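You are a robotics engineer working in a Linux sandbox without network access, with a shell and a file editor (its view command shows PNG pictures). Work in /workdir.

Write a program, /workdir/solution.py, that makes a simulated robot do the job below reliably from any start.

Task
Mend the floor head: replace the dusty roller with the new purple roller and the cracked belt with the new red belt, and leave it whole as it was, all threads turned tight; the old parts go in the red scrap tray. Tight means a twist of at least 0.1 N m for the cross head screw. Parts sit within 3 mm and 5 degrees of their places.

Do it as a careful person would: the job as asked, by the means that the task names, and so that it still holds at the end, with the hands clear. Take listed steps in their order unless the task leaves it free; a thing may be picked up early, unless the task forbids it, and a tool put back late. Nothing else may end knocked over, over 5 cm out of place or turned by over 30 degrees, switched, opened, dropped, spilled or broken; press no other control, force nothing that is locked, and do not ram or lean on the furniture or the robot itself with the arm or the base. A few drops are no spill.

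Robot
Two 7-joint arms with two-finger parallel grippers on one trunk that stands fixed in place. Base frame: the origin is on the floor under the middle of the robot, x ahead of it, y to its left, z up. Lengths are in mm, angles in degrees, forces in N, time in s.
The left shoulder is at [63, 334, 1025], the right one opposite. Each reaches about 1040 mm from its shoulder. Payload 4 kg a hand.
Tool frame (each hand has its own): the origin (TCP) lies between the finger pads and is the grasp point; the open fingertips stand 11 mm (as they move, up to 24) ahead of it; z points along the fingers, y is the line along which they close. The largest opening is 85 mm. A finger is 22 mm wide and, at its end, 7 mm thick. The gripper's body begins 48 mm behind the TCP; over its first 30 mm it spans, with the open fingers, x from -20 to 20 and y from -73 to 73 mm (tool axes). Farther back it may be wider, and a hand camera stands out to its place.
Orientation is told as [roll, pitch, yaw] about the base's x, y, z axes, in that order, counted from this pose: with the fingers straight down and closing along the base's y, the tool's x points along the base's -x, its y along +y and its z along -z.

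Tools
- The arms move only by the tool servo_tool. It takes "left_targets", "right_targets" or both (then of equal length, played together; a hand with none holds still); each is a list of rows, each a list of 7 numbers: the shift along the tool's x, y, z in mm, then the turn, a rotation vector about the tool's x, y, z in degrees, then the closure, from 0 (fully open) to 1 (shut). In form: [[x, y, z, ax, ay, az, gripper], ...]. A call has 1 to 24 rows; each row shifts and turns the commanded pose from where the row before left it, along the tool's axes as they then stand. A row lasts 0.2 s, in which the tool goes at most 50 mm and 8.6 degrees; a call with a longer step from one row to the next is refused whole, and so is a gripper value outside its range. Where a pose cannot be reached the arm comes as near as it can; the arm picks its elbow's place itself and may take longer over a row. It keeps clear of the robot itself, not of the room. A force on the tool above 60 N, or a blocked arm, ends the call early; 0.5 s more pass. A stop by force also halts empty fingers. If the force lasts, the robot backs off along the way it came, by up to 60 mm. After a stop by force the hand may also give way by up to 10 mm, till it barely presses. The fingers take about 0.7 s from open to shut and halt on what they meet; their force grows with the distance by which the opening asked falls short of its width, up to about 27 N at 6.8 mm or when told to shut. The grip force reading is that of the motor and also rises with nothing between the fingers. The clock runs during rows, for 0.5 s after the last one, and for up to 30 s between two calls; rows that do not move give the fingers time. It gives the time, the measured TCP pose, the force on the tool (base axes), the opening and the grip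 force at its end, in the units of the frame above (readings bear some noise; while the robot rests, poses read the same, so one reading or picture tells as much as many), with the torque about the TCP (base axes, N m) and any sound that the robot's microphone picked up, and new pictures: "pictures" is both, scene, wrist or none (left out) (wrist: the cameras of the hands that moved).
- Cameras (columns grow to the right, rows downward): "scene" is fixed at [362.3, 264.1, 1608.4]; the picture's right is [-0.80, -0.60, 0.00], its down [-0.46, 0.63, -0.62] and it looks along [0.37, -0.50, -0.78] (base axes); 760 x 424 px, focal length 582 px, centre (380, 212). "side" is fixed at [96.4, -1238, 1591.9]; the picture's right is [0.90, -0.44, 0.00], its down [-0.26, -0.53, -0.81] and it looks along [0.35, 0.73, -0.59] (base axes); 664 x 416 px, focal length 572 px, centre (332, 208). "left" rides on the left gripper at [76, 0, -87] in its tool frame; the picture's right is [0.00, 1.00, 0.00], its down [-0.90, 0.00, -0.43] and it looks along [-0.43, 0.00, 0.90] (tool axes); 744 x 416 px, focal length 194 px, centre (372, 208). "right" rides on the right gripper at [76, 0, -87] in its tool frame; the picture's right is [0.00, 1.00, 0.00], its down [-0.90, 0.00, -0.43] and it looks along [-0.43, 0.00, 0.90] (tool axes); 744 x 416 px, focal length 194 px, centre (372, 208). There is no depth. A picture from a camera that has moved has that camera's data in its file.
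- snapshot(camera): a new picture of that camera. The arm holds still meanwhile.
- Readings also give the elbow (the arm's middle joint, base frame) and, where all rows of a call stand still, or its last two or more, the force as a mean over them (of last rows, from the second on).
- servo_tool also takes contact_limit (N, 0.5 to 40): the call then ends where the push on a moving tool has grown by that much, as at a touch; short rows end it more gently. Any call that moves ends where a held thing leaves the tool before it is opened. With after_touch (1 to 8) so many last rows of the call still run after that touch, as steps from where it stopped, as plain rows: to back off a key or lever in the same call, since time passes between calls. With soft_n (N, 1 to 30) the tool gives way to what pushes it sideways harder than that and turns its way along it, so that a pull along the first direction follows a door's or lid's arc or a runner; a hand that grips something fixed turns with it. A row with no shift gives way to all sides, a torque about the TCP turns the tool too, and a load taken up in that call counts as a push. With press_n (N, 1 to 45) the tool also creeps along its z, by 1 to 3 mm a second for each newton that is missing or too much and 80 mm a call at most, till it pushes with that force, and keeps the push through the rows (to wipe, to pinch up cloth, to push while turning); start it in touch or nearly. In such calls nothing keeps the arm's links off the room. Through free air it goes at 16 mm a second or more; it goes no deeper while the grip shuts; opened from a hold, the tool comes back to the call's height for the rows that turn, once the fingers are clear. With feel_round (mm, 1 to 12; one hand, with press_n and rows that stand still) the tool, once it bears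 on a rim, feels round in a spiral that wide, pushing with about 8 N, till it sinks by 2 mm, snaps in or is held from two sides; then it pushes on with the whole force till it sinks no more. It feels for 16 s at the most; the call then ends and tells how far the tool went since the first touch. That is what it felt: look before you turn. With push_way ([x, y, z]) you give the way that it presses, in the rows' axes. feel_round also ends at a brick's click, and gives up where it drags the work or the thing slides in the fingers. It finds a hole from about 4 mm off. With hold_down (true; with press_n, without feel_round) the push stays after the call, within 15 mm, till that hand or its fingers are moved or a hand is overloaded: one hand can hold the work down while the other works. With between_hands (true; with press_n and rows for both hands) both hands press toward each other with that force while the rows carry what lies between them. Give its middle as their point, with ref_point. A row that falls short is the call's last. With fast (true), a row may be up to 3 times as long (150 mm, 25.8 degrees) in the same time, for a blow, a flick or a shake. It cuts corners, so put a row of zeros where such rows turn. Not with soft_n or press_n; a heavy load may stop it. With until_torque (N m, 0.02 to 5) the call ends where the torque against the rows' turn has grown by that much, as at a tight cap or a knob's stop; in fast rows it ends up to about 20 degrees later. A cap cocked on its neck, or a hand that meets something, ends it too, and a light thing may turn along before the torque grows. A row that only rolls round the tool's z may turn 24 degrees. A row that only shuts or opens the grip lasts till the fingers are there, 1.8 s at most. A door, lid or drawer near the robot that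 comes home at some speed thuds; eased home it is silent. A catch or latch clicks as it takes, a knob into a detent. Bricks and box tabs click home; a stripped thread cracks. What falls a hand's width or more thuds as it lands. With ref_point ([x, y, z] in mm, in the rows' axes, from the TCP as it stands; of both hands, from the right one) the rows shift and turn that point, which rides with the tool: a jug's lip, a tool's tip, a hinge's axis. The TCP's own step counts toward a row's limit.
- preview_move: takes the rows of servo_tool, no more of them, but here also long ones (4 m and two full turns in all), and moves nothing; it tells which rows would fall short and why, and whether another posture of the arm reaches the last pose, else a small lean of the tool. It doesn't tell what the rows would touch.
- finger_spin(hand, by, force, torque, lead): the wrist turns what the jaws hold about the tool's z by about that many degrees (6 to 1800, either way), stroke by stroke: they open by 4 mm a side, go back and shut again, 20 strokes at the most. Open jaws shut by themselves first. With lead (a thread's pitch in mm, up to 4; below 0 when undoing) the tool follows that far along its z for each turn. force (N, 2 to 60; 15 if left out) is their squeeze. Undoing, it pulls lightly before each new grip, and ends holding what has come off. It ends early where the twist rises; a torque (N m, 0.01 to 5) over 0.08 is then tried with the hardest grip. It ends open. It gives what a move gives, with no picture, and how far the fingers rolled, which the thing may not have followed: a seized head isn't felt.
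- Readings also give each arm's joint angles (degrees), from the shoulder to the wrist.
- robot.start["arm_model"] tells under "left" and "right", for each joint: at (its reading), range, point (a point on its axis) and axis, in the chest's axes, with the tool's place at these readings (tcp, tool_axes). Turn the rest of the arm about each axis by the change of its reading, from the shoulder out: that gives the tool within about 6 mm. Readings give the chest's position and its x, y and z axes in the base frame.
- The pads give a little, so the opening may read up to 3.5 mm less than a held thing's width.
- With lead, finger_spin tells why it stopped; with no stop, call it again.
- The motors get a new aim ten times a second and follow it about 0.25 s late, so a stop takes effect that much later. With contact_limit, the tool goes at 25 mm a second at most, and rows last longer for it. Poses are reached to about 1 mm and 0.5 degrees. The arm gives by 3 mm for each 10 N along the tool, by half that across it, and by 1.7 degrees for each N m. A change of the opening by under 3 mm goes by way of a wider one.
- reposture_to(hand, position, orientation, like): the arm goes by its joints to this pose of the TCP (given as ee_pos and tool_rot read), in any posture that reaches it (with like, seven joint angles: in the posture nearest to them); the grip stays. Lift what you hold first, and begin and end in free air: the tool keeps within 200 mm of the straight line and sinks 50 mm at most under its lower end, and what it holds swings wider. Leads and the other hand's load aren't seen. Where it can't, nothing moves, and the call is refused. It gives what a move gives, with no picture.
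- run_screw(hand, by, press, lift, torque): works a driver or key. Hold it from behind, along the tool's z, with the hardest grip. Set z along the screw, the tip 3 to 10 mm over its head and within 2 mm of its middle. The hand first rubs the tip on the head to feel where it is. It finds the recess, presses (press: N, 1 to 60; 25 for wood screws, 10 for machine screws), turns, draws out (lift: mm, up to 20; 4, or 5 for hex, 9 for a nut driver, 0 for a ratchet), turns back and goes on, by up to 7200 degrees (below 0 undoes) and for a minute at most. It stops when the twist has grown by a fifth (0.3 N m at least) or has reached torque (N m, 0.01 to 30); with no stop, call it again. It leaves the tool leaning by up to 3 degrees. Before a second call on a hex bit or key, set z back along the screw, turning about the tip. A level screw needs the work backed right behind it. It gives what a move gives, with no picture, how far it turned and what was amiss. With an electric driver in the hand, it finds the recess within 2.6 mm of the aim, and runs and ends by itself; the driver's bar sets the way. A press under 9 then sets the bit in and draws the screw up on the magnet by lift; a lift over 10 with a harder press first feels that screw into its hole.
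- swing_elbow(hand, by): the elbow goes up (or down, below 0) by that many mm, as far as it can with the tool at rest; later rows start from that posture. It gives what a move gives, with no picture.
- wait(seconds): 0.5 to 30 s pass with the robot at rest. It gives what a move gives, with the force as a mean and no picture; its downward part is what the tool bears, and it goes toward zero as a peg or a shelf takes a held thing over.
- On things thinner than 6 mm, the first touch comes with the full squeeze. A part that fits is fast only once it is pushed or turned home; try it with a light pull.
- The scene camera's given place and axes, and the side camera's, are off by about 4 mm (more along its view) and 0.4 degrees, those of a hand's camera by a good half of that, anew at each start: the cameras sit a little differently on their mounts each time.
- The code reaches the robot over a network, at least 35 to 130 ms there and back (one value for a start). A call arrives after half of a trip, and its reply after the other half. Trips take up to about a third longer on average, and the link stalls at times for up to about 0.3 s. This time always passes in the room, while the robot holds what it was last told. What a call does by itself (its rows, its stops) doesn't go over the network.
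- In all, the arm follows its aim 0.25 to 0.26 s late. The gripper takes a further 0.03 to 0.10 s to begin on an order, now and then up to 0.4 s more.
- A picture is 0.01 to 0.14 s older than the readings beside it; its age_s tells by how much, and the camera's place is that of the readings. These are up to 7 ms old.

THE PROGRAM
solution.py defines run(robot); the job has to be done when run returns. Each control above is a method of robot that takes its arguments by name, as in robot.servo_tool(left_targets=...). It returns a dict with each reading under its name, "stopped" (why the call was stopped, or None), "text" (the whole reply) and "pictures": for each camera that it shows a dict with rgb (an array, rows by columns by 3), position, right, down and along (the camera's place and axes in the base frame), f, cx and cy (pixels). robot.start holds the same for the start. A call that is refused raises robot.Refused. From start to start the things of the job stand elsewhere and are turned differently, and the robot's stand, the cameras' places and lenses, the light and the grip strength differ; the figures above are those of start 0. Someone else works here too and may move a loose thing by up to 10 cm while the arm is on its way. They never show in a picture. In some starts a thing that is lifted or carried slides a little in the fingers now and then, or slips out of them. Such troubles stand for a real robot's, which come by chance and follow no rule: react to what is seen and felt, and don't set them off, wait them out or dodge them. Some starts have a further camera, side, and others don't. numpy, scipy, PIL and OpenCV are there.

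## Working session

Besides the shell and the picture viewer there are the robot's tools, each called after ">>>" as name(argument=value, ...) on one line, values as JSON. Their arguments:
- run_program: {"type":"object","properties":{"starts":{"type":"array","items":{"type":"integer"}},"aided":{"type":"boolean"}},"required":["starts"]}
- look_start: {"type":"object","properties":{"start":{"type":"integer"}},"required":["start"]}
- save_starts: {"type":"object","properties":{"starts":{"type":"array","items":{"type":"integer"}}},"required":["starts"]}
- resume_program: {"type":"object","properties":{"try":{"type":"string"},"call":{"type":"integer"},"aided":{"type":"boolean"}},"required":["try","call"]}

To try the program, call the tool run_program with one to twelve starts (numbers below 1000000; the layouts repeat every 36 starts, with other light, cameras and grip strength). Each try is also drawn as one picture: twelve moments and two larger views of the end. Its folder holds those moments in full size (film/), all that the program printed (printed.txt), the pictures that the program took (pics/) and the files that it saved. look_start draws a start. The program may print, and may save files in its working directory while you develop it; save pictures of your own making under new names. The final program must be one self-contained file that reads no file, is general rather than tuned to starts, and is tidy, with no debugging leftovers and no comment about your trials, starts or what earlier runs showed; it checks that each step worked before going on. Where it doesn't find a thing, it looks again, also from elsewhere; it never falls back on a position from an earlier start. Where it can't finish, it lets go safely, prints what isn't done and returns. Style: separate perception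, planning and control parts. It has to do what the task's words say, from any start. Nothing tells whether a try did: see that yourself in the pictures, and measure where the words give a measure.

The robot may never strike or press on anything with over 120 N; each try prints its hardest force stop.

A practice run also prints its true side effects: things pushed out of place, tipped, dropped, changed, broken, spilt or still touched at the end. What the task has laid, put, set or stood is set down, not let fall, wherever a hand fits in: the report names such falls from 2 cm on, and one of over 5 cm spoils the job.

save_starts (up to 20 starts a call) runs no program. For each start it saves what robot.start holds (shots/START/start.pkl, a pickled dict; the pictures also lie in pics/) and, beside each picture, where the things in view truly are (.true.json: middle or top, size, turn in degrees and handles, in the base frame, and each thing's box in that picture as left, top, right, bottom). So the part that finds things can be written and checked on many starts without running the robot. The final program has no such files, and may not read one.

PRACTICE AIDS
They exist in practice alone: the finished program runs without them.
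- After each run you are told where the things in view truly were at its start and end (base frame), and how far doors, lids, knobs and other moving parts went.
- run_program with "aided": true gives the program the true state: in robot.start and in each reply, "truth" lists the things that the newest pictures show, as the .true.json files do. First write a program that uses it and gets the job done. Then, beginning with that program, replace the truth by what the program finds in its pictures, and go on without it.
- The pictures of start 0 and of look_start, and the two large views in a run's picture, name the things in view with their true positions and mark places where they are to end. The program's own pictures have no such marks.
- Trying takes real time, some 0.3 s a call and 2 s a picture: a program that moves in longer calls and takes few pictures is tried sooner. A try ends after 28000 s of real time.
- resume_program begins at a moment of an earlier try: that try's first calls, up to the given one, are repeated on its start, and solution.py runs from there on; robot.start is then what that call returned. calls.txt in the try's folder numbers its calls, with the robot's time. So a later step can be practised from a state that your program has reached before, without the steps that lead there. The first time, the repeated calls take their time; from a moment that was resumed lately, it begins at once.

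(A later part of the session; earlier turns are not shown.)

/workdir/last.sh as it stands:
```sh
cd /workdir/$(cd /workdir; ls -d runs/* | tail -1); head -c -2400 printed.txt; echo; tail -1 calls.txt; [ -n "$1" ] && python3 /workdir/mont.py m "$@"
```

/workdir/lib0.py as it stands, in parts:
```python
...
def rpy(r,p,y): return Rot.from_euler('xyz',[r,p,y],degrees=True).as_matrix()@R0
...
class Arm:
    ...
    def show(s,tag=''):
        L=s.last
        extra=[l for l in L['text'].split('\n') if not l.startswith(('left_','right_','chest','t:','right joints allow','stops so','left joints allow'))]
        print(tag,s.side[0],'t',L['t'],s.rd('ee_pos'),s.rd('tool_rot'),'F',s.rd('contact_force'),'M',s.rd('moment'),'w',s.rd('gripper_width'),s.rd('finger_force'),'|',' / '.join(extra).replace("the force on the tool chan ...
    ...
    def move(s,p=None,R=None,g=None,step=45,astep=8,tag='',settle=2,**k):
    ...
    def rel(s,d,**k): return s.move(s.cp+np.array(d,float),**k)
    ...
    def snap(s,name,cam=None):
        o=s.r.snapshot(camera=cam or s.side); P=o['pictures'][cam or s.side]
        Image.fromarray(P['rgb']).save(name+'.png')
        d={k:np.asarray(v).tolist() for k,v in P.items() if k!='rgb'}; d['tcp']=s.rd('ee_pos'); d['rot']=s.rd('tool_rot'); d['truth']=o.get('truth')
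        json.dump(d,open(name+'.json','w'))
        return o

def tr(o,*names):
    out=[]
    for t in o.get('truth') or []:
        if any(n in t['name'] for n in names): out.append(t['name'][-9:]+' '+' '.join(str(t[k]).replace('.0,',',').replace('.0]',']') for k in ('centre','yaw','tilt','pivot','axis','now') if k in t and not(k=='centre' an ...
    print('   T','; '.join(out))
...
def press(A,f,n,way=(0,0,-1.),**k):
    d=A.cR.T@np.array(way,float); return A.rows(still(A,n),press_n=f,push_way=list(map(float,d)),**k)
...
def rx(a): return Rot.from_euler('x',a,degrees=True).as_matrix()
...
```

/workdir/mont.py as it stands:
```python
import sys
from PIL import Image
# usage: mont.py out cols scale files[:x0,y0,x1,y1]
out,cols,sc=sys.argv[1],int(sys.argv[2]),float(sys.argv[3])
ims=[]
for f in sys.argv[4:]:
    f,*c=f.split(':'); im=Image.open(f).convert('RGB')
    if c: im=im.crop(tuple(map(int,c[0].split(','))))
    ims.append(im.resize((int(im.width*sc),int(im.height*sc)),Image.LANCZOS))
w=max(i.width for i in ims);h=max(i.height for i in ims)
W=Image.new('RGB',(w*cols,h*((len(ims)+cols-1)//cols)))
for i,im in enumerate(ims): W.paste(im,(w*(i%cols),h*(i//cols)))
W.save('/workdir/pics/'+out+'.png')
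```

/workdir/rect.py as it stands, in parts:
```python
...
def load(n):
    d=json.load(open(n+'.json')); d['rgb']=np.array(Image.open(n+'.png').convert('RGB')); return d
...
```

>>> resume_program(try="015_start26", call=138, aided=true)

```text
start 26: the program ran to its end; ended at 327 s after 53 calls; force stops 1, the hardest at 69 N; side effects: fh roll is still touched; picture: runs/029_start26/film.png
truly, at the start (base frame, mm): purple roller middle [552.0, -248.0, 743.0], turned -90.0 degrees; red belt middle [584.0, -435.0, 741.0], turned -90.0 degrees; yellow belt cover middle [685.0, -146.0, 767.0], turned -90.0 degrees; grey sole plate middle [685.0, -263.0, 786.0], turned -90.0 degrees; dusty roller middle [647.0, -253.0, 760.0], turned -90.0 degrees; scrap top [658.0, -570.0, 724.0], turned -90.0 degrees; electric cross screwdriver middle [829.0, -460.0, 879.0], turned -90.0 degrees; red scrap tray middle [658.0, -570.0, 732.0], turned -90.0 degrees; yellow bristle strip middle [610.0, -725.0, 785.0], turned -90.0 degrees
truly, at the end (base frame, mm): purple roller middle [646.0, -253.0, 803.0], turned -90.0 degrees; red belt middle [584.0, -435.0, 741.0], turned -90.0 degrees; yellow belt cover middle [519.0, -430.0, 747.0], turned 0.0 degrees; grey sole plate middle [591.0, -31.0, 730.0], turned 0.0 degrees; dusty roller middle [659.0, -605.0, 742.0], turned -180.0 degrees; cracked belt middle [616.0, -562.0, 728.0], turned -94.0 degrees; scrap top [658.0, -571.0, 724.0], turned -90.0 degrees; leaflet middle [897.0, -170.0, 868.0], turned -89.0 degrees; electric cross screwdriver middle [829.0, -462.0, 879.0], turned -90.0 degrees; address label middle [713.0, 250.0, 795.0], turned -90.0 degrees; red scrap tray middle [658.0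, -571.0, 732.0], turned -90.0 degrees; blue mailer right inner wall middle [560.0, 381.0, 721.0], turned to 0.0 degrees (shut 90.0, open 0.0); label feeder middle [761.0, 250.0, 757.0], turned -90.0 degrees; blue mailer right wall top middle [560.0, 415.0, 721.0], turned to 0.0 degrees (shut 90.0, open 0.0); blue mailer right outer wall middle [560.0, 450.0, 721.0], turned to -0.0 degrees (shut 90.0, open 0.0); blue mailer right front ear middle [476.0, 461.0, 721.0], turned to -0.0 degrees (shut 90.0, open 0.0)
truly, parts that move: blue mailer right inner wall turns from 90 (shut) to 0 (open) degrees: 0 at the start, 0 to 0 on the way, 0 at the end; blue mailer right wall top turns from 90 (shut) to 0 (open) degrees: 0 at the start, 0 to 0 on the way, 0 at the end; blue mailer right front ear turns from 90 (shut) to 0 (open) degrees: -0 at the start, -0 to -0 on the way, -0 at the end; blue mailer right outer wall turns from 90 (shut) to 0 (open) degrees: -0 at the start, -0 to -0 on the way, -0 at the end; blue mailer right back ear turns from 90 (shut) to 0 (open) degrees: 0 at the start, 0 to 0 on the way, 0 at the end
 37.0 22.0 | stopped in row 10 (right hand): touch
   T le roller [646, -253, 787] -90.0 0
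(-2, 0, 0) r t 275.5 [644.7, -256.9, 808.9] [0.0, -0.1, 89.8] F [0.7, 0.6, -1.3] M [0.04, -0.01, -0.01] w 37.0 21.4 | stopped in row 9 (right hand): touch
   T le roller [645, -253, 789] -90.0 0
(-3, 0, 0) r t 280.4 [643.9, -256.9, 808.7] [-0.1, -0.2, 89.8] F [1.0, -0.5, -0.1] M [0.07, 0.03, -0.03] w 37.0 21.9 | stopped in row 9 (right hand): touch
   T le roller [644, -253, 789] -90.0 0
(0, 1, 0) r t 285.1 [646.7, -256.0, 809.9] [-0.1, -0.1, 89.8] F [-0.4, -0.3, -0.7] M [-0.01, -0.01, 0.0] w 37.0 22.1 | stopped in row 9 (right hand): touch
   T le roller [647, -252, 790] -90.0 0
(0, 2, 0) r t 289.8 [647.2, -255.2, 809.6] [-0.1, -0.1, 89.8] F [-0.9, -0.5, -0.7] M [0.03, 0.0, -0.05] w 37.0 21.2 | stopped in row 8 (right hand): touch
   T le roller [647, -252, 790] -90.0 0
(0, 3, 0) r t 294.7 [646.7, -254.8, 809.8] [-0.1, -0.1, 89.8] F [-0.3, -1.9, -0.4] M [0.01, 0.0, 0.0] w 37.0 21.0 | stopped in row 9 (right hand): touch
   T le roller [647, -251, 790] -90.0 0
(0, -1, 0) r t 299.2 [647.3, -257.8, 810.5] [0.0, -0.1, 89.8] F [0.4, 0.6, -0.3] M [-0.02, -0.02, 0.0] w 37.0 20.9 | stopped in row 7 (right hand): touch
   T le roller [647, -254, 791] -90.0 0
(0, -2, 0) r t 303.9 [647.1, -259.9, 810.6] [0.0, -0.1, 89.8] F [-1.3, 0.2, -1.3] M [-0.04, 0.04, -0.01] w 37.0 21.4 | stopped in row 8 (right hand): touch
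   T le roller [647, -256, 791] -90.0 0
(0, -3, 0) r t 308.5 [646.5, -260.0, 810.7] [0.0, -0.1, 89.8] F [-0.3, -0.5, -1.1] M [0.03, -0.01, -0.02] w 37.0 21.7 | stopped in row 8 (right hand): touch
   T le roller [646, -256, 791] -90.0 0
(0, 0, 5) r t 314.2 [649.2, -256.9, 799.3] [4.9, 0.0, 89.8] F [-0.4, 0.6, 0.3] M [-0.01, -0.02, -0.04] w 37.0 21.5 | stopped in row 14 (right hand): touch
   T le roller [647, -253, 780] -90.0 5
(0, 0, 12) r t 319.6 [651.2, -257.0, 805.7] [12.1, -0.1, 89.9] F [1.6, 0.4, 0.1] M [0.09, -0.01, -0.03] w 37.0 22.2 | stopped in row 10 (right hand): touch
   T le roller [647, -253, 787] -90.0 12
(0, 0, 25) r t 325.1 [654.7, -256.5, 807.9] [25.1, 0.1, 90.0] F [0.8, -0.3, 0.2] M [0.0, -0.05, 0.05] w 37.0 21.3 | stopped in row 9 (right hand): touch
   T le roller [646, -253, 790] -90.0 25
SHORT r t 327.3 [654.8, -256.5, 820.3] [25.2, 0.1, 90.0] F [-0.4, -0.6, -1.1] M [0.01, 0.0, 0.01] w 37.0 21.8 | right hand out of reach, approached as far as the arm can: row 1 (row 1: joint 6 at its end (1 is at the shoulder); short by 3.0 mm and 6.0 degrees)
```

```bash
cd /workdir; sh last.sh | sed 's/ M \[.*//'
```

```text
0 r t 241.0 [646.7, -256.7, 797.1] [0.0, -0.1, 89.8] F [0.0, -0.1, 0.3]
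   T le roller [647, -253, 778] -90.0 0
(0, 0, 0) r t 246.3 [647.3, -256.8, 797.1] [-0.1, -0.1, 89.8] F [-1.0, 0.2, 0.3]
   T le roller [647, -253, 777] -90.0 0
(1, 0, 0) r t 251.2 [647.7, -257.1, 808.5] [0.0, -0.2, 89.8] F [-0.2, 1.4, -0.2]
   T le roller [648, -254, 789] -90.0 0
(2, 0, 0) r t 256.2 [648.7, -256.8, 808.6] [-0.1, 0.0, 89.9] F [-0.6, 0.7, 0.1]
   T le roller [649, -253, 789] -90.0 0
(3, 0, 0) r t 261.1 [649.1, -257.0, 809.2] [-0.1, -0.3, 89.9] F [0.5, 2.0, -1.2]
   T le roller [649, -254, 789] -90.0 0
(5, 0, 0) r t 265.7 [652.0, -258.3, 810.4] [0.0, -0.1, 89.8] F [-0.8, -0.2, -1.0]
   T le roller [652, -255, 791] -90.0 0
(-1, 0, 0) r t 270.7 [646.4, -256.8, 807.1] [-0.2, 0.0, 89.7] F [1.2, 0.2, -2.0]
   T le roller [646, -253, 787] -90.0 0
(-2, 0, 0
191 327.3 s servo_tool
```

```bash
cd /workdir; ls runs/015_start26 runs/016_start26 | tr '\n' ' '; sed -n '/^def run/,$p' runs/015_start26/solution.py; cat > x.py <<'E'
def tg(o,n): return [t for t in o['truth'] if n in t['name']][0]
def run(robot):
    A=Arm(robot,'right'); B=Arm(robot,'left'); A.cR=Q; A.cp=np.array([647,-257,A.p[2]]); A.show('0')
    A.move([647,-257,870],Q); A.move([560,-290,870],Q); A.snap('a0')
    B.last=A.last; B.move([640,-60,880],rx(-20)@rpy(0,0,90),g=1); B.move([640,-110,815],rx(-20)@rpy(0,0,90)); B.snap('b0'); B.move([600,-110,830],rx(-40)@rpy(0,0,90)); B.snap('b1'); B.move([500,100,950],Q); A.last=B.last
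    A.move([647,-257,870],Q)
    for mode in ('soft','feel'):
      for dx,dy in ((1.5,0),(-2,0),(0,1.5),(0,-1.5),(2,-2),(-2.5,2.5)):
        p=np.array([647+dx,-257+dy,797])
        A.move(p+[0,0,22],Q,step=10)
        A.move(p+[0,0,-8],step=2,contact_limit=1.5,settle=0,tag='-')
        if mode=='soft': press(A,4,12,soft_n=1,pictures='wrist')
        else: press(A,4,3,feel_round=4,pictures='wrist')
        A.show(mode+str((dx,dy))); tr(A.last,'purple')
        A.cp=A.p; A.cR=A.R
        A.rel([0,0,820-A.cp[2]],step=5); A.cp=A.p; A.cR=A.R
E
cat lib0.py x.py > solution.py
```

```text
runs/015_start26: a0.json a0.png a1.json a1.png a10.json a10.png a11.json a11.png a2.json a2.png a8.json a8.png b0.json b0.png b1.json b1.png calls.txt film film.png pics printed.txt s0.json s0.png solution.py  runs/016_start26: a0.json a0.png a1.json a1.png a2.json a2.png calls.txt film film.png pics printed.txt solution.py def run(robot):
    A=Arm(robot,'right'); B=Arm(robot,'left')
    T=rx(14)@Q; print(T[:,2])
    A.move([647,-300,900],T,g=1-50/85,tag='x')
    L=rx(-35)@Q; print(L[:,2])
    B.last=A.last; B.move([620,0,920],L,g=1-42/85); tipto(B,[647,-150,800],L,ahead=16,tag='l'); B.snap('b0')
    tipto(B,[647,-151,760],ahead=16,step=3,contact_limit=4,settle=0,tag='dn'); B.grip(0)
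    B.rel([0,-3,26],step=3,tag='up'); B.rel([0,-1,26],step=3,tag='up'); tr(B.snap('b1'),'dusty')
    A.last=B.last; tipto(A,np.array([647,-255,786])-T[:,2]*40,ahead=16,tag='x'); A.snap('a0')
    tipto(A,[647,-255,786],ahead=16,step=3,contact_limit=4,settle=0,tag='dn'); A.grip(0); A.snap('s0','side')
    B.grip(45); B.rel(-L[:,2]*60); tr(A.snap('a1'),'dusty'); B.move([480,150,950])
    A.rel([0,3,20],step=3,tag='up'); A.rel([0,0,70],step=10,tag='up'); tr(A.snap('a2'),'dusty')
    A.move([658,-592,870],Z); tipto(A,[658,-595,755],ahead=16,step=15); A.rel([0,0,-30],step=2,contact_limit=2,settle=0); A.grip(44); A.rel([0,0,90]); tr(A.snap('a8'),'dusty')
    A.move([552,-255,850],Q,g=1-55/85); tipto(A,[552,-255,742.5],ahead=18.5,step=15,tag='x'); A.grip(0); 
    A.rel([0,0,80],step=10); A.move([647,-258,841]); tipto(A,[647,-258,800],ahead=18.5,tag='x'); tr(A.snap('a10'),'purple')
    A.rel([0,0,-40],step=2,contact_limit=3,settle=0); tr(A.snap('a11'),'purple')
```

>>> resume_program(try="015_start26", call=138, aided=true)

```text
start 26: the program ran to its end; ended at 357 s after 58 calls; force stops 0; side effects: fh roll is still touched; picture: runs/030_start26/film.png
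truly, at the start (base frame, mm): purple roller middle [552.0, -248.0, 743.0], turned -90.0 degrees; red belt middle [584.0, -435.0, 741.0], turned -90.0 degrees; yellow belt cover middle [685.0, -146.0, 767.0], turned -90.0 degrees; grey sole plate middle [685.0, -263.0, 786.0], turned -90.0 degrees; dusty roller middle [647.0, -253.0, 760.0], turned -90.0 degrees; scrap top [658.0, -570.0, 724.0], turned -90.0 degrees; electric cross screwdriver middle [829.0, -460.0, 879.0], turned -90.0 degrees; red scrap tray middle [658.0, -570.0, 732.0], turned -90.0 degrees; yellow bristle strip middle [610.0, -725.0, 785.0], turned -90.0 degrees
truly, at the end (base frame, mm): purple roller middle [645.0, -253.0, 803.0], turned -90.0 degrees; red belt middle [584.0, -435.0, 741.0], turned -90.0 degrees; yellow belt cover middle [519.0, -430.0, 747.0], turned 0.0 degrees; grey sole plate middle [591.0, -31.0, 730.0], turned 0.0 degrees; cross head screw middle [682.0, -24.0, 727.0], turned 0.0 degrees; dusty roller middle [659.0, -605.0, 742.0], turned -180.0 degrees; cracked belt middle [616.0, -562.0, 728.0], turned -94.0 degrees; scrap top [658.0, -571.0, 724.0], turned -90.0 degrees; leaflet middle [897.0, -170.0, 868.0], turned -89.0 degrees; electric cross screwdriver middle [829.0, -462.0, 879.0], turned -90.0 degrees; address label middle [713.0, 250.0, 795.0], turned -90.0 degrees; red scrap tray middle [658.0, -571.0, 732.0], turned -90.0 degrees; label feeder middle [761.0, 250.0, 757.0], turned -90.0 degrees; blue mailer right inner wall middle [560.0, 381.0, 721.0], turned to 0.0 degrees (shut 90.0, open 0.0); blue mailer right wall top middle [560.0, 415.0, 721.0], turned to 0.0 degrees (shut 90.0, open 0.0); blue mailer right outer wall middle [560.0, 450.0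, 721.0], turned to -0.0 degrees (shut 90.0, open 0.0)
truly, parts that move: blue mailer right inner wall turns from 90 (shut) to 0 (open) degrees: 0 at the start, 0 to 0 on the way, 0 at the end; blue mailer right wall top turns from 90 (shut) to 0 (open) degrees: 0 at the start, 0 to 0 on the way, 0 at the end; blue mailer right outer wall turns from 90 (shut) to 0 (open) degrees: -0 at the start, -0 to -0 on the way, -0 at the end; blue mailer right front ear turns from 90 (shut) to 0 (open) degrees: -0 at the start, -0 to -0 on the way, -0 at the end
e roller [648, -254, 783] -89.0 5
- r t 311.5 [646.5, -257.4, 808.6] [-0.1, 0.1, 89.9] F [0.8, 0.1, -0.7] M [0.02, 0.0, -0.05] w 37.0 20.4 | stopped in row 7 (right hand): touch
feel(-2, 0) r t 314.8 [646.6, -255.6, 798.7] [0.3, 2.7, 89.5] F [-0.1, 1.8, -0.4] M [0.0, -0.02, 0.02] w 37.0 20.5 | the right tool went since the first touch: [0.4, 1.1, -9.3] / stopped in row 3 (right hand): it sank and bears again, or is held from two sides; the commanded pose is now the measured one
   T le roller [646, -253, 781] -91.0 6
- r t 319.7 [646.6, -255.4, 810.1] [-0.1, 0.2, 90.0] F [0.4, -0.4, -0.8] M [0.02, 0.02, -0.02] w 37.0 20.7 | stopped in row 6 (right hand): touch
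feel(0, 1.5) r t 331.0 [647.2, -257.6, 797.3] [-0.1, -0.4, 90.6] F [0.9, 0.0, 0.6] M [0.04, 0.04, 0.0] w 37.0 20.8 | the right tool went since the first touch: [0.1, -1.2, 0.0] / stopped in row 3 (right hand): it sank and bears again, or is held from two sides; the commanded pose is now the measured one
   T le roller [647, -253, 779] -90.0 4
- r t 336.2 [647.0, -258.6, 806.5] [0.1, 0.1, 90.2] F [0.0, 0.3, -1.7] M [-0.03, -0.01, 0.02] w 37.0 21.2 | stopped in row 8 (right hand): touch
feel(0, -1.5) r t 339.6 [647.4, -258.5, 797.2] [-0.1, 1.3, 90.1] F [-0.3, 0.3, 1.1] M [0.05, 0.02, -0.01] w 37.0 20.5 | the right tool went since the first touch: [-0.1, 0.3, -7.4] / stopped in row 3 (right hand): it sank and bears again, or is held from two sides; the commanded pose is now the measured one
   T le roller [647, -255, 779] -90.0 7
- r t 344.1 [649.9, -257.7, 814.5] [0.0, 0.2, 90.2] F [-0.1, -0.8, 0.2] M [0.05, 0.03, 0.07] w 37.0 21.7 | stopped in row 4 (right hand): touch
feel(2, -2) r t 347.9 [648.3, -258.1, 801.6] [-0.6, 0.6, 90.5] F [-0.6, -0.1, -0.3] M [-0.02, -0.01, -0.01] w 37.0 21.0 | the right tool went since the first touch: [-0.9, -0.4, -11.7] / stopped in row 3 (right hand): it sank and bears again, or is held from two sides; the commanded pose is now the measured one
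   T le roller [648, -255, 784] -89.0 5
- r t 352.2 [643.9, -254.3, 814.2] [-0.2, 0.0, 90.1] F [0.2, 0.6, -1.7] M [0.02, 0.0, -0.01] w 37.0 20.4 | stopped in row 5 (right hand): touch
feel(-2.5, 2.5) r t 355.5 [646.0, -256.6, 805.4] [0.7, -1.6, 90.1] F [-0.2, -0.6, 1.8] M [-0.24, 0.01, 0.0] w 37.0 20.8 | the right tool went since the first touch: [1.3, -1.1, -6.5] / stopped in row 3 (right hand): it sank and bears again, or is held from two sides; the commanded pose is now the measured one
   T le roller [646, -253, 788] -90.0 4
```

```bash
cd /workdir; sh last.sh 1 2 b0.png a0.png | sed 's/ M \[.*//'
```

```text
0 r t 241.0 [646.7, -256.7, 797.1] [0.0, -0.1, 89.8] F [0.0, -0.1, 0.3]
- r t 257.6 [647.8, -257.2, 807.6] [0.1, -0.3, 89.7] F [-2.5, 0.9, -0.1]
soft(1.5, 0) r t 260.6 [646.9, -256.9, 797.3] [0.0, -0.1, 90.1] F [-1.6, 0.3, 2.9]
   T le roller [647, -253, 777] -90.0 0
- r t 265.7 [645.0, -256.7, 808.5] [-0.1, -0.1, 90.2] F [0.7, -0.7, -1.4]
soft(-2, 0) r t 268.6 [646.6, -256.7, 800.1] [-0.1, -1.7, 89.9] F [1.6, -0.5, -2.2]
   T le roller [647, -253, 781] -90.0 2
- r t 273.4 [646.5, -255.9, 808.9] [0.0, 0.2, 89.9] F [1.0, 0.0, -1.2]
soft(0, 1.5) r t 276.3 [646.7, -256.0, 797.3] [0.1, 0.2, 89.9] F [-1.3, -0.3, 3.3]
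   T le roller [647, -253, 778] -90.0 0
- r t 281.2 [646.5, -259.9, 811.1] [0.0, 0.1, 89.9] F [-0.6, 0.4, -1.3]
soft(0, -1.5) r t 284.1 [647.0, -259.0, 804.7] [-0.3, 1.6, 89.9] F [0.2, 1.0, 2.5]
   T le roller [647, -256, 786] -90.0 4
- r t 289.1 [647.9, -258.4, 807.4] [0.0, 0.0, 89.9] F [0.6, 0.0, -1.5]
soft(2, -2) r t 292.0 [647.9, -258.4, 800.7] [-0.1, 1.9, 90.2] F [-0.5, 0.2, 0.7]
   T le roller [648, -256, 783] -90.0 5
- r t 296.5 [644.3, -255.4, 811.8] [0.0, 0.0, 89.7] F [0.5, -0.6, -1.4]
soft(-2.5, 2.5) r t 299.4 [644.8, -256.3, 806.6] [0.0, -1.7, 89.9] F [-0.2, -2.1, 4.7]
   T le roller [645, -253, 788] -90.0 3
- r t 304.1 [648.3, -257.4, 808.7] [0.1, -0.1, 89.9] F [0.9, 0.3, -0.3]
feel(1.5, 0) r t 306.8 [648.1, -256.9, 801.6] [0.1, 1.8, 90.5] F [-0.4, -0.2, 0.1]
   T le roller [648, -254, 783] -89.0 5
- r t 311.5 [646.5, -257.4, 808.6] [-0.1, 0.1, 89.9] F [0.8, 0.1, 
196 357.0 s servo_tool
```

View /workdir/pics/m.png

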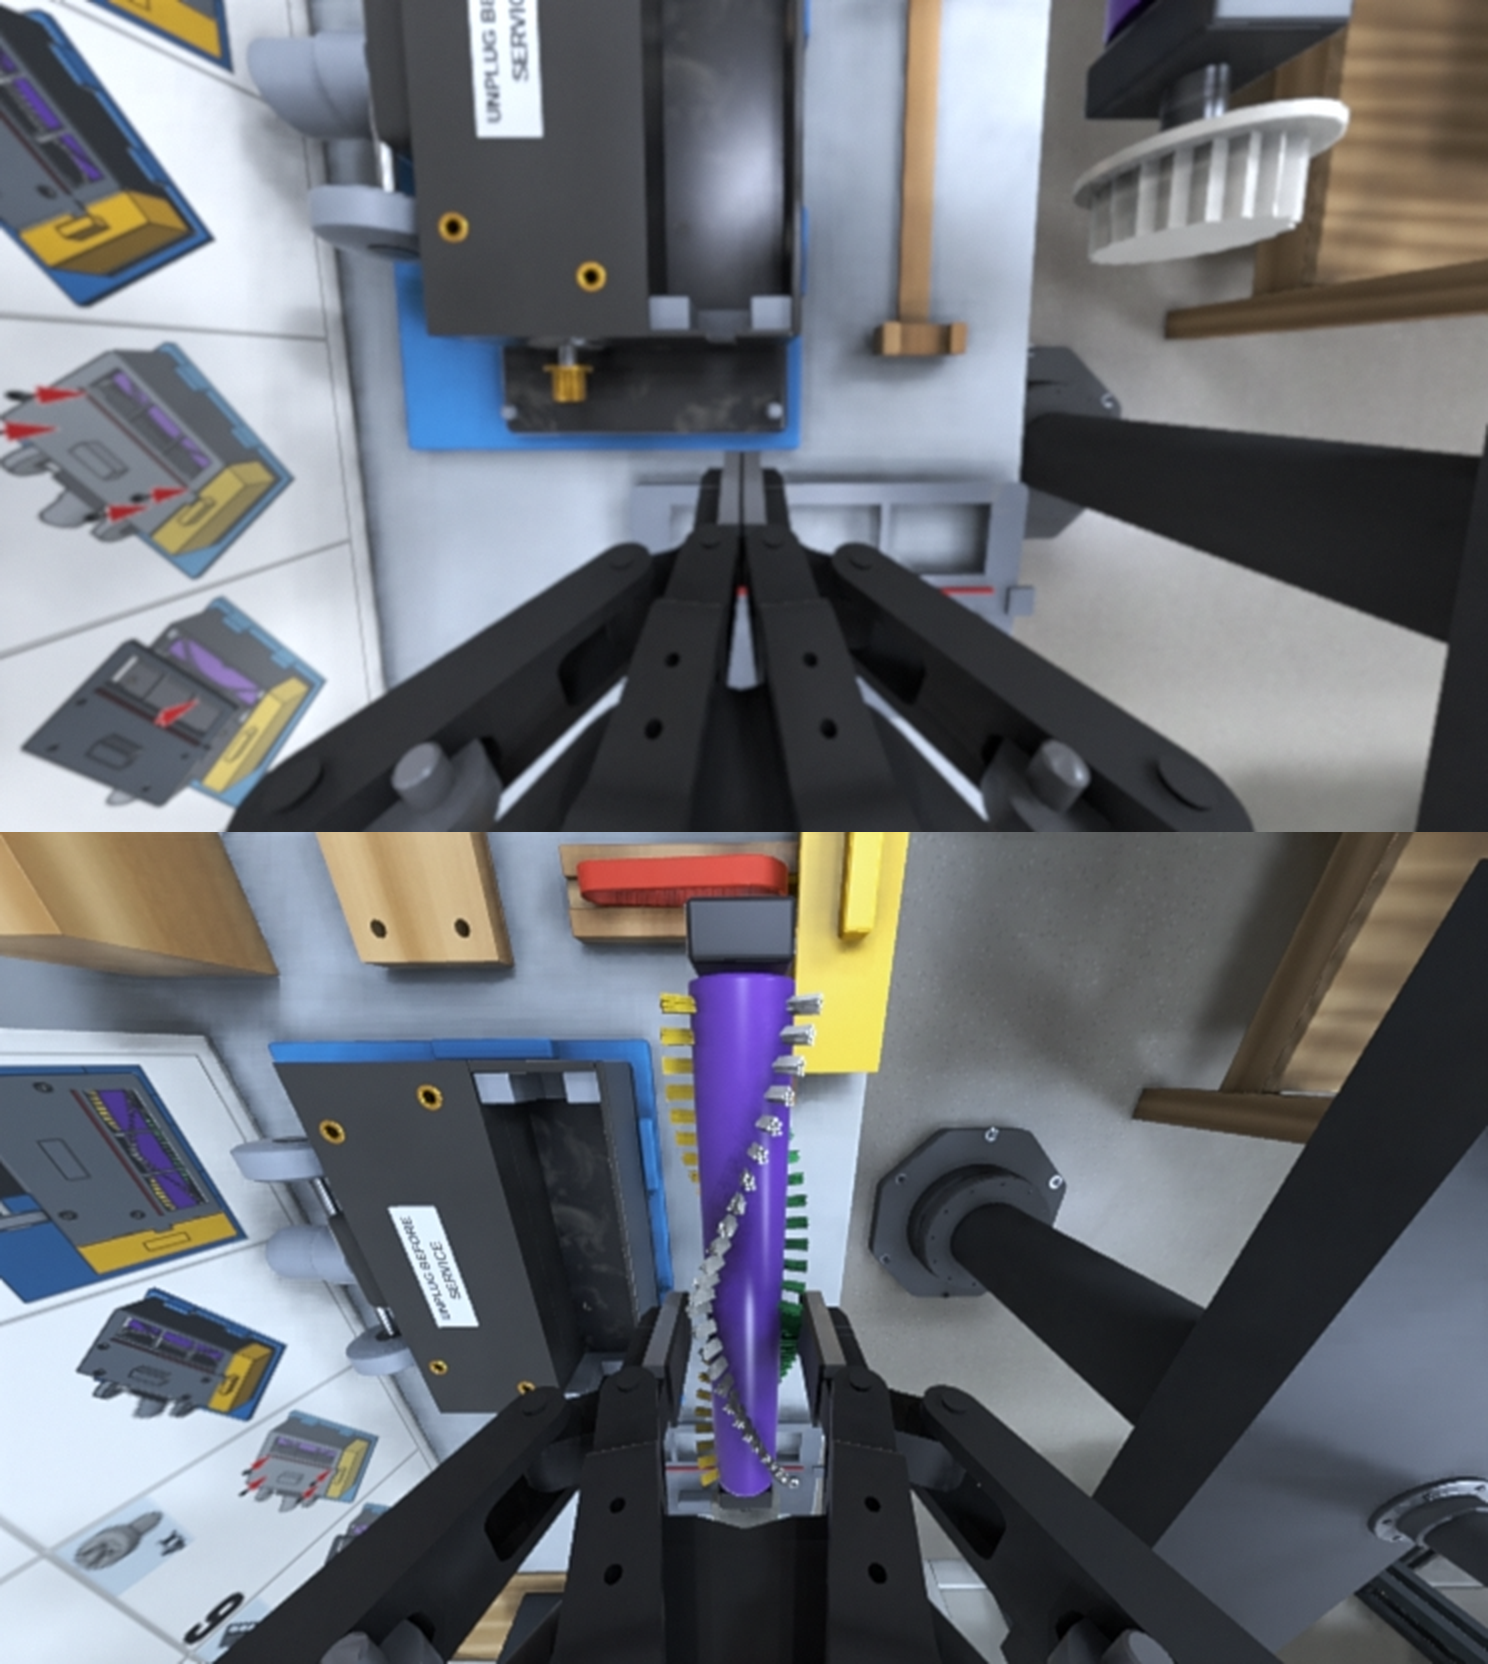

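```bash
cd /workdir; python3 mont.py m 4 0.55 $(for i in 0 1 2 3 5 7 9 10 12 13 16 19 20 22 24 27 30 33 36 39; do echo shots/$i/pics/000_right.png; done); cat shots/3/pics/000_right.json; python3 -c "
import pickle
for i in range(40):
    s=pickle.load(open('/workdir/shots/%d/start.pkl'%i,'rb')); P=s['pictures']; print(i,[ (k,P[k]['rgb'].shape[:2],round(P[k]['f'])) for k in ('left','right')], s['chest position'], s['right_ee_pos'], s['right_joint angles'][6], s['left_joint angles'][6])
" | awk 'NR%3==0'
```

```text
{"position": [389.6, -421.7, 1121.7], "right": [0.0001, 1.0, -0.0003], "down": [0.9025, 0.0001, 0.4307], "along": [0.4307, -0.0003, -0.9025], "f": 193.9, "cx": 372.0, "cy": 208.0, "age_s": 0.113}2 [('left', (416, 744), 194), ('right', (416, 744), 194)] [0.1, 0.2, 1024.8] [522.7, -427.4, 1042.3] -138.7 135.0
5 [('left', (416, 744), 194), ('right', (416, 744), 194)] [-0.0, 0.1, 1024.7] [437.0, -552.8, 1062.0] -139.6 132.7
8 [('left', (416, 744), 194), ('right', (416, 744), 194)] [-0.0, -0.1, 1024.7] [520.3, -543.8, 1005.3] -135.9 143.0
11 [('left', (416, 744), 194), ('right', (416, 744), 194)] [0.1, -0.1, 1024.8] [487.5, -488.3, 994.2] -140.4 137.1
14 [('left', (416, 744), 194), ('right', (416, 744), 194)] [-0.1, 0.0, 1024.8] [539.4, -524.9, 995.8] -142.2 143.7
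17 [('left', (416, 744), 194), ('right', (416, 744), 194)] [-0.0, 0.0, 1024.7] [404.0, -464.1, 1065.3] -149.2 145.3
20 [('left', (416, 744), 194), ('right', (416, 744), 194)] [-0.0, -0.2, 1024.8] [496.1, -399.5, 1016.3] -137.8 141.8
23 [('left', (416, 744), 194), ('right', (416, 744), 194)] [-0.1, 0.1, 1024.9] [485.5, -435.8, 1024.3] -144.6 123.7
26 [('left', (416, 744), 194), ('right', (416, 744), 194)] [0.0, 0.0, 1024.8] [457.1, -429.2, 1066.7] -149.2 136.0
29 [('left', (416, 744), 194), ('right', (416, 744), 194)] [-0.1, -0.2, 1024.7] [475.0, -470.0, 1093.0] -144.4 130.0
32 [('left', (416, 744), 194), ('right', (416, 744), 194)] [0.1, -0.1, 1024.9] [516.4, -474.8, 988.5] -141.0 126.1
35 [('left', (416, 744), 194), ('right', (416, 744), 194)] [0.1, -0.1, 1024.8] [477.5, -422.6, 1075.1] -141.9 136.3
38 [('left', (416, 744), 194), ('right', (416, 744), 194)] [0.1, -0.0, 1024.9] [509.8, -365.4, 1031.1] -155.9 141.3
```

View /workdir/pics/m.png

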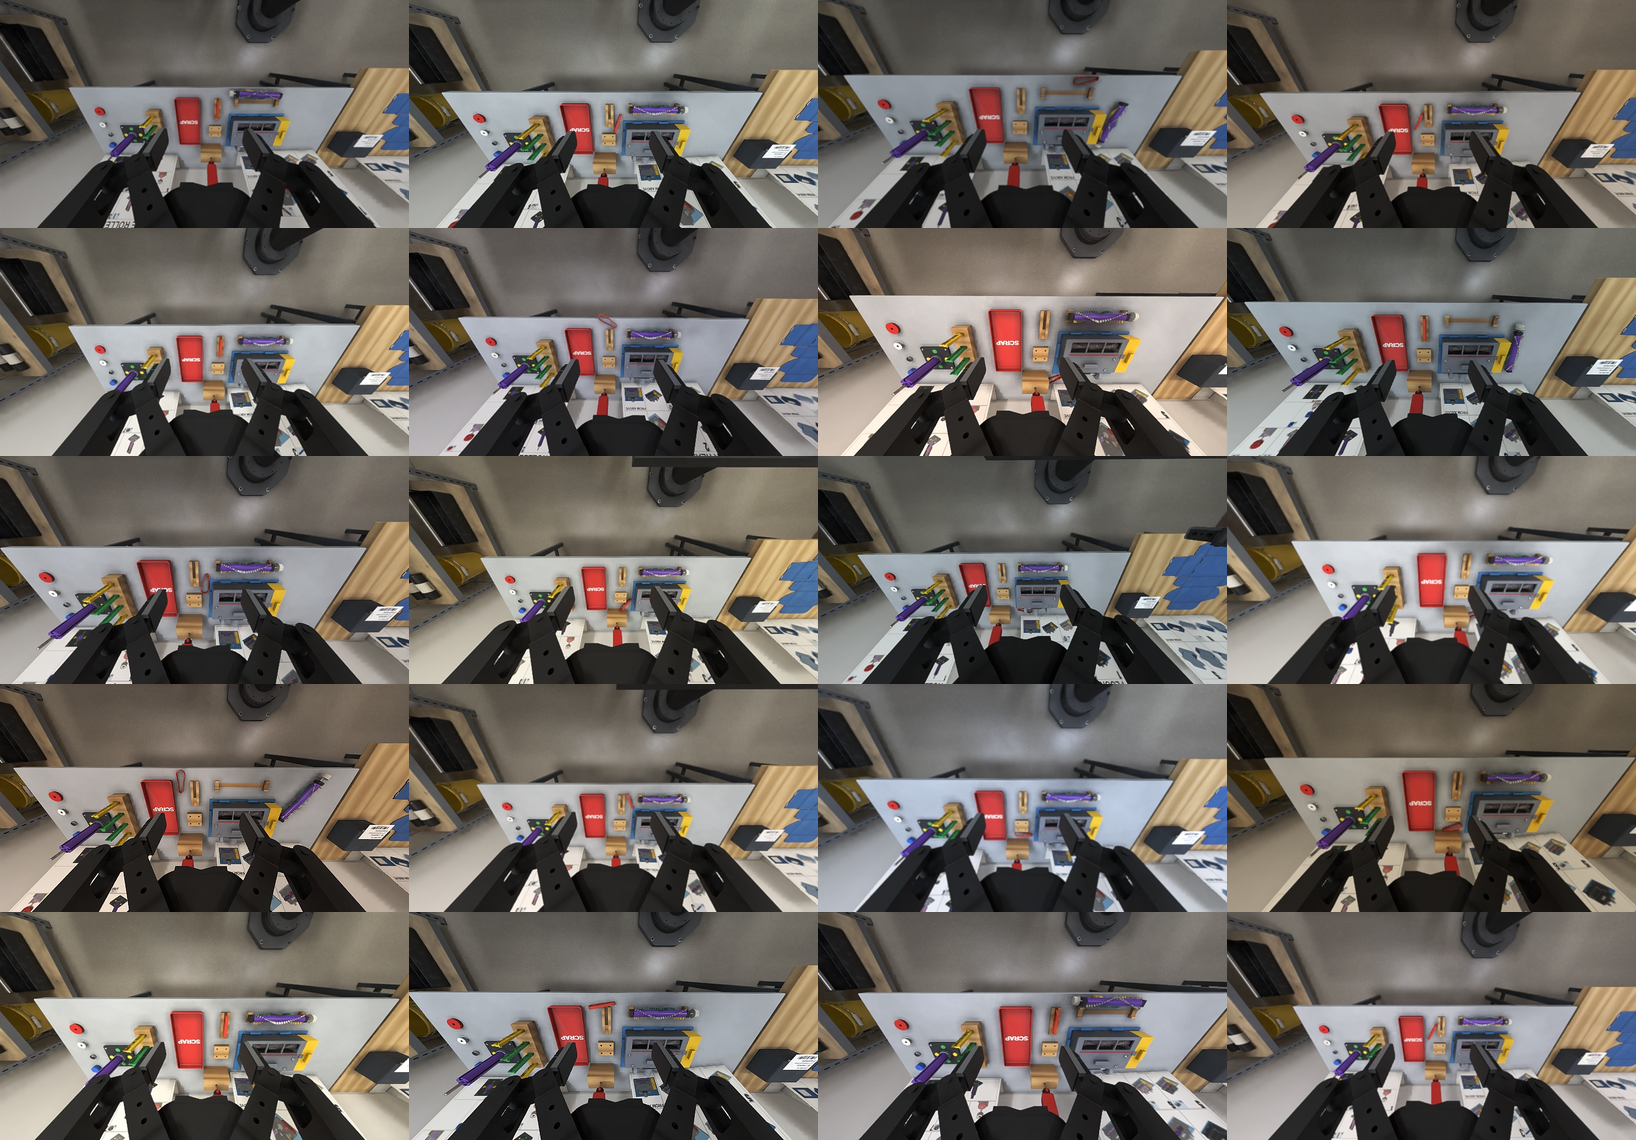

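```bash
mkdir -p /workdir/src; cd /workdir/src; cat > a_head.py <<'E'
"""Mend the floor head: swap its roller and belt, close it and turn its screws tight.

Parts of this file: geometry, shapes of the things, perception, planning, control, the job.
Lengths are in mm, angles in degrees, forces in N. Poses are 4 x 4 matrices in the base frame.
"""
import itertools
from collections import namedtuple

import cv2
import numpy as np
from numpy.linalg import inv, norm
from scipy import ndimage
from scipy.spatial.transform import Rotation


# ======================================================================================
# Geometry
# ======================================================================================

def shift(x=0.0, y=0.0, z=0.0):
    pose = np.eye(4)
    pose[:3, 3] = x, y, z
    return pose


def turn(x=0.0, y=0.0, z=0.0):
    """The turn by a rotation vector."""
    pose = np.eye(4)
    pose[:3, :3] = cv2.Rodrigues(np.radians([float(x), float(y), float(z)]))[0]
    return pose


def nudge(six):
    return shift(*six[:3]) @ turn(*six[3:])


def place(pose):
    return pose[:3, 3].copy()


def attitude(pose):
    return shift(*-place(pose)) @ pose


def rotvec(pose):
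    return Rotation.from_matrix(pose[:3, :3]).as_rotvec(degrees=True)


def heading(pose, axis=0):
    return np.degrees(np.arctan2(pose[1, axis], pose[0, axis]))


def apply(pose, points):
    return np.asarray(points, float) @ pose[:3, :3].T + pose[:3, 3]


def apart(a, b):
    """The distance and the angle between two poses."""
    return norm(place(a) - place(b)), norm(rotvec(inv(a) @ b))


DOWN = turn(y=180)
WRIST_SEAM = -25.0


def lean_and_yaw(pose):
    """Split a tool attitude into a level rotation vector and a yaw that never crosses the wrist's stop."""
    axis = np.cross([0, 0, -1], pose[:3, 2])
    lean = axis / max(norm(axis), 1e-9) * np.degrees(np.arctan2(norm(axis), -pose[2, 2]))
    yaw = heading(turn(*-lean) @ attitude(pose) @ DOWN)
    return lean, (yaw - WRIST_SEAM) % 360 + WRIST_SEAM


def between(a, b, share):
    """The tool pose at a share of the way from a to b."""
    (lean_a, yaw_a), (lean_b, yaw_b) = lean_and_yaw(a), lean_and_yaw(b)
    return (shift(*(place(a) + share * (place(b) - place(a)))) @ turn(*(lean_a + share * (lean_b - lean_a)))
            @ turn(z=yaw_a + share * (yaw_b - yaw_a)) @ DOWN)


def steps(a, b, length, angle):
    """Tool poses from a (left out) to b, no more than a length and an angle apart."""
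    (lean_a, yaw_a), (lean_b, yaw_b) = lean_and_yaw(a), lean_and_yaw(b)
    swing = norm(lean_b - lean_a) + abs(yaw_b - yaw_a)
    count = max(1, int(np.ceil(max(apart(a, b)[0] / length, swing / angle))))
    return [between(a, b, (i + 1) / count) for i in range(count)]


E
cat > e_control.py <<'E'
# ======================================================================================
# Control
# ======================================================================================

class Setback(Exception):
    """A step did not work; it may be tried again."""


class Slipped(Setback):
    """The held thing left the fingers."""


class Link:
    """The robot with its newest readings."""

    def __init__(self, robot):
        self.robot = robot
        self.reply = robot.start

    def call(self, control, **arguments):
        try:
            self.reply = getattr(self.robot, control)(**arguments)
        except self.robot.Refused as refusal:
            raise Setback(f"the robot refused a move ({refusal})") from None
        return self.reply


class Hand:
    """One arm. Its rows are relative to the commanded pose, so that pose is tracked as the aim."""

    def __init__(self, link, side):
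        self.link, self.side = link, side
        self.aim = self.pose
        self.closure = 1 - min(self.width, FULL_OPENING) / FULL_OPENING
        self.mount_fix = np.eye(4)

    def reading(self, name):
        return np.array(self.link.reply[f"{self.side}_{name}"], float)

    @property
    def pose(self):
        roll, pitch, yaw = self.reading("tool_rot")
        return shift(*self.reading("ee_pos")) @ turn(z=yaw) @ turn(y=pitch) @ turn(x=roll) @ DOWN

    @property
    def width(self):
        return float(self.reading("gripper_width"))

    def rows(self, poses):
        moves = [inv(a) @ b for a, b in zip([self.aim] + poses, poses)]
        return [[*map(float, place(move)), *map(float, rotvec(move)), float(self.closure)] for move in moves]

    def play(self, poses, **options):
        """Run up to 24 rows; tell whether they were ended by a touch."""
        start = self.aim
        reply = self.link.call("servo_tool", **{f"{self.side}_targets": self.rows(poses)}, **options)
        stopped, text = reply["stopped"] or "", reply["text"]
        if "on the row's line" in text:
            line = [pose for a, b in zip([start] + poses, poses) for pose in [a] + steps(a, b, 0.2, 0.2)]
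            self.aim = min(line, key=lambda pose: np.hypot(*apart(pose, self.pose)))
        elif stopped or "out of reach" in text or "press_n" in options or "soft_n" in options:
            self.aim = self.pose
        else:
            self.aim = poses[-1]
        if "left the tool" in text:
            raise Slipped("it slipped out of the fingers")
        if "out of reach" in text:
            raise Setback(f"the {self.side} arm fell short of a pose")
        return bool(stopped)

    def move(self, *targets, pace=40.0, swing=8.0, touch=None, opening=None, settle=2):
        """Go through poses at a pace in mm a row; with touch (N), stop at a contact and tell whether there was one."""
        if opening is not None:
            self.closure = 1 - opening / FULL_OPENING
        poses = [pose for a, b in zip((self.aim,) + targets, targets) for pose in steps(a, b, pace, swing)]
        poses += [poses[-1]] * settle
        options = {"contact_limit": touch} if touch else {}
        return any(self.play(poses[i:i + 24], **options) for i in range(0, len(poses), 24))


E
cat > ../x.py <<'E'
import pickle
FULL_OPENING=85.
def cam_at(point,dist,att): return shift(*point)@att@shift(-76,0,87-dist)
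def run(robot):
    L=Link(robot); A=Hand(L,'right'); B=Hand(L,'left'); out={}
    def snap(h,name):
        o=robot.snapshot(camera=h.side); out[name]=dict(pic=o['pictures'][h.side],side=h.side,hands={g.side:(g.pose,g.width) for g in (A,B)},truth=o.get('truth')); return o
    def tg(n):
        for v in out.values():
            for t in v['truth']:
                if n==t['name']: return np.array(t['centre'])
    def go(h,T,name,**k):
        try: h.move(T,**k); snap(h,name)
        except Setback as e: print(name,e,L.reply['text'][-300:])
    o=robot.preview_move(right_targets=A.rows([shift(900,-400,900)@DOWN])); print(o)
    o=robot.preview_move(right_targets=A.rows([shift(600,-400,900)@DOWN])); print(o)
    B.move(shift(400,200,1020)@DOWN)
    go(A,shift(640,-500,1010)@turn(y=-6)@DOWN,'s0'); go(A,shift(640,-280,1010)@turn(y=-6)@DOWN,'s1'); go(A,shift(620,-70,1000)@turn(y=-6)@turn(z=15)@DOWN,'s2')
    c=tg('yellow belt cover')+[-5,-54,17]
    for i,(yaw,lx,ly,d) in enumerate(((10,0,0,165),(90,0,-28,180),(180,-25,0,175),(180,30,0,175),(270,0,0,170))):
        go(A,cam_at(c,d,turn(lx,ly)@turn(z=yaw)@DOWN),'c%d'%i)
    b=tg('red belt'); r=tg('purple roller'); d=tg('electric cross screwdriver')
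    A.move(shift(620,-250,950)@turn(z=180)@DOWN)
    go(A,cam_at(r,200,turn(z=180)@DOWN),'r0'); go(A,cam_at(r,200,turn(y=-20)@turn(z=90)@DOWN),'r1')
    A.move(shift(620,-330,950)@turn(z=90)@DOWN)
    go(A,cam_at(b,215,turn(y=-25)@turn(z=90)@DOWN),'b0',opening=20); go(A,cam_at(b+[0,50,0],210,turn(y=-10)@turn(z=180)@DOWN),'b1')
    A.move(shift(620,-400,960)@turn(z=90)@DOWN,opening=85)
    go(A,shift(*(d+[-130,70,70]))@turn(y=-55)@DOWN,'d0'); go(A,shift(*(d+[-70,0,30]))@turn(y=-55)@DOWN,'d1')
    A.move(shift(520,-520,1000)@DOWN)
    go(B,shift(600,50,1010)@turn(y=-6)@DOWN,'l_s0')
    c=c+[0,30,0]
    for i,(yaw,lx,ly,dd) in enumerate(((0,-20,-30,200),(90,-35,0,170),(180,0,-20,170),(150,0,0,165),(240,-25,-25,200))):
        go(B,cam_at(c,dd,turn(lx,ly)@turn(z=yaw)@DOWN),'l_c%d'%i)
    pickle.dump(out,open('views.pkl','wb'))
E
cd ..; cat src/a_head.py src/e_control.py x.py > solution.py; grep -rh -o "[^/|]*left the tool[^/|]*" runs/*/printed.txt | sort | uniq -c | head; grep -rh -o "stopped in row[^/|]*" runs/*/printed.txt | sed 's/row [0-9]*/row N/' | sort | uniq -c
```

```text
      1  stopped in row 3 (right hand): the held thing left the tool; the commanded pose is now the measured one
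      2  stopped in row 5 (right hand): the held thing left the tool; the commanded pose is now the measured one
      2 stopped in row N (left hand): touch
     15 stopped in row N (right hand): it sank and bears again, or is held from two sides; the commanded pose is now the measured one
      2 stopped in row N (right hand): the force on the tool changed by as much as was asked; the commanded pose now lies on the row's line, as far along as the tool got
      1 stopped in row N (right hand): the force on the tool passed its limit at 69 N (the readings are from after the stop); the commanded pose is now the measured one
      3 stopped in row N (right hand): the held thing left the tool; the commanded pose is now the measured one
     93 stopped in row N (right hand): touch
```

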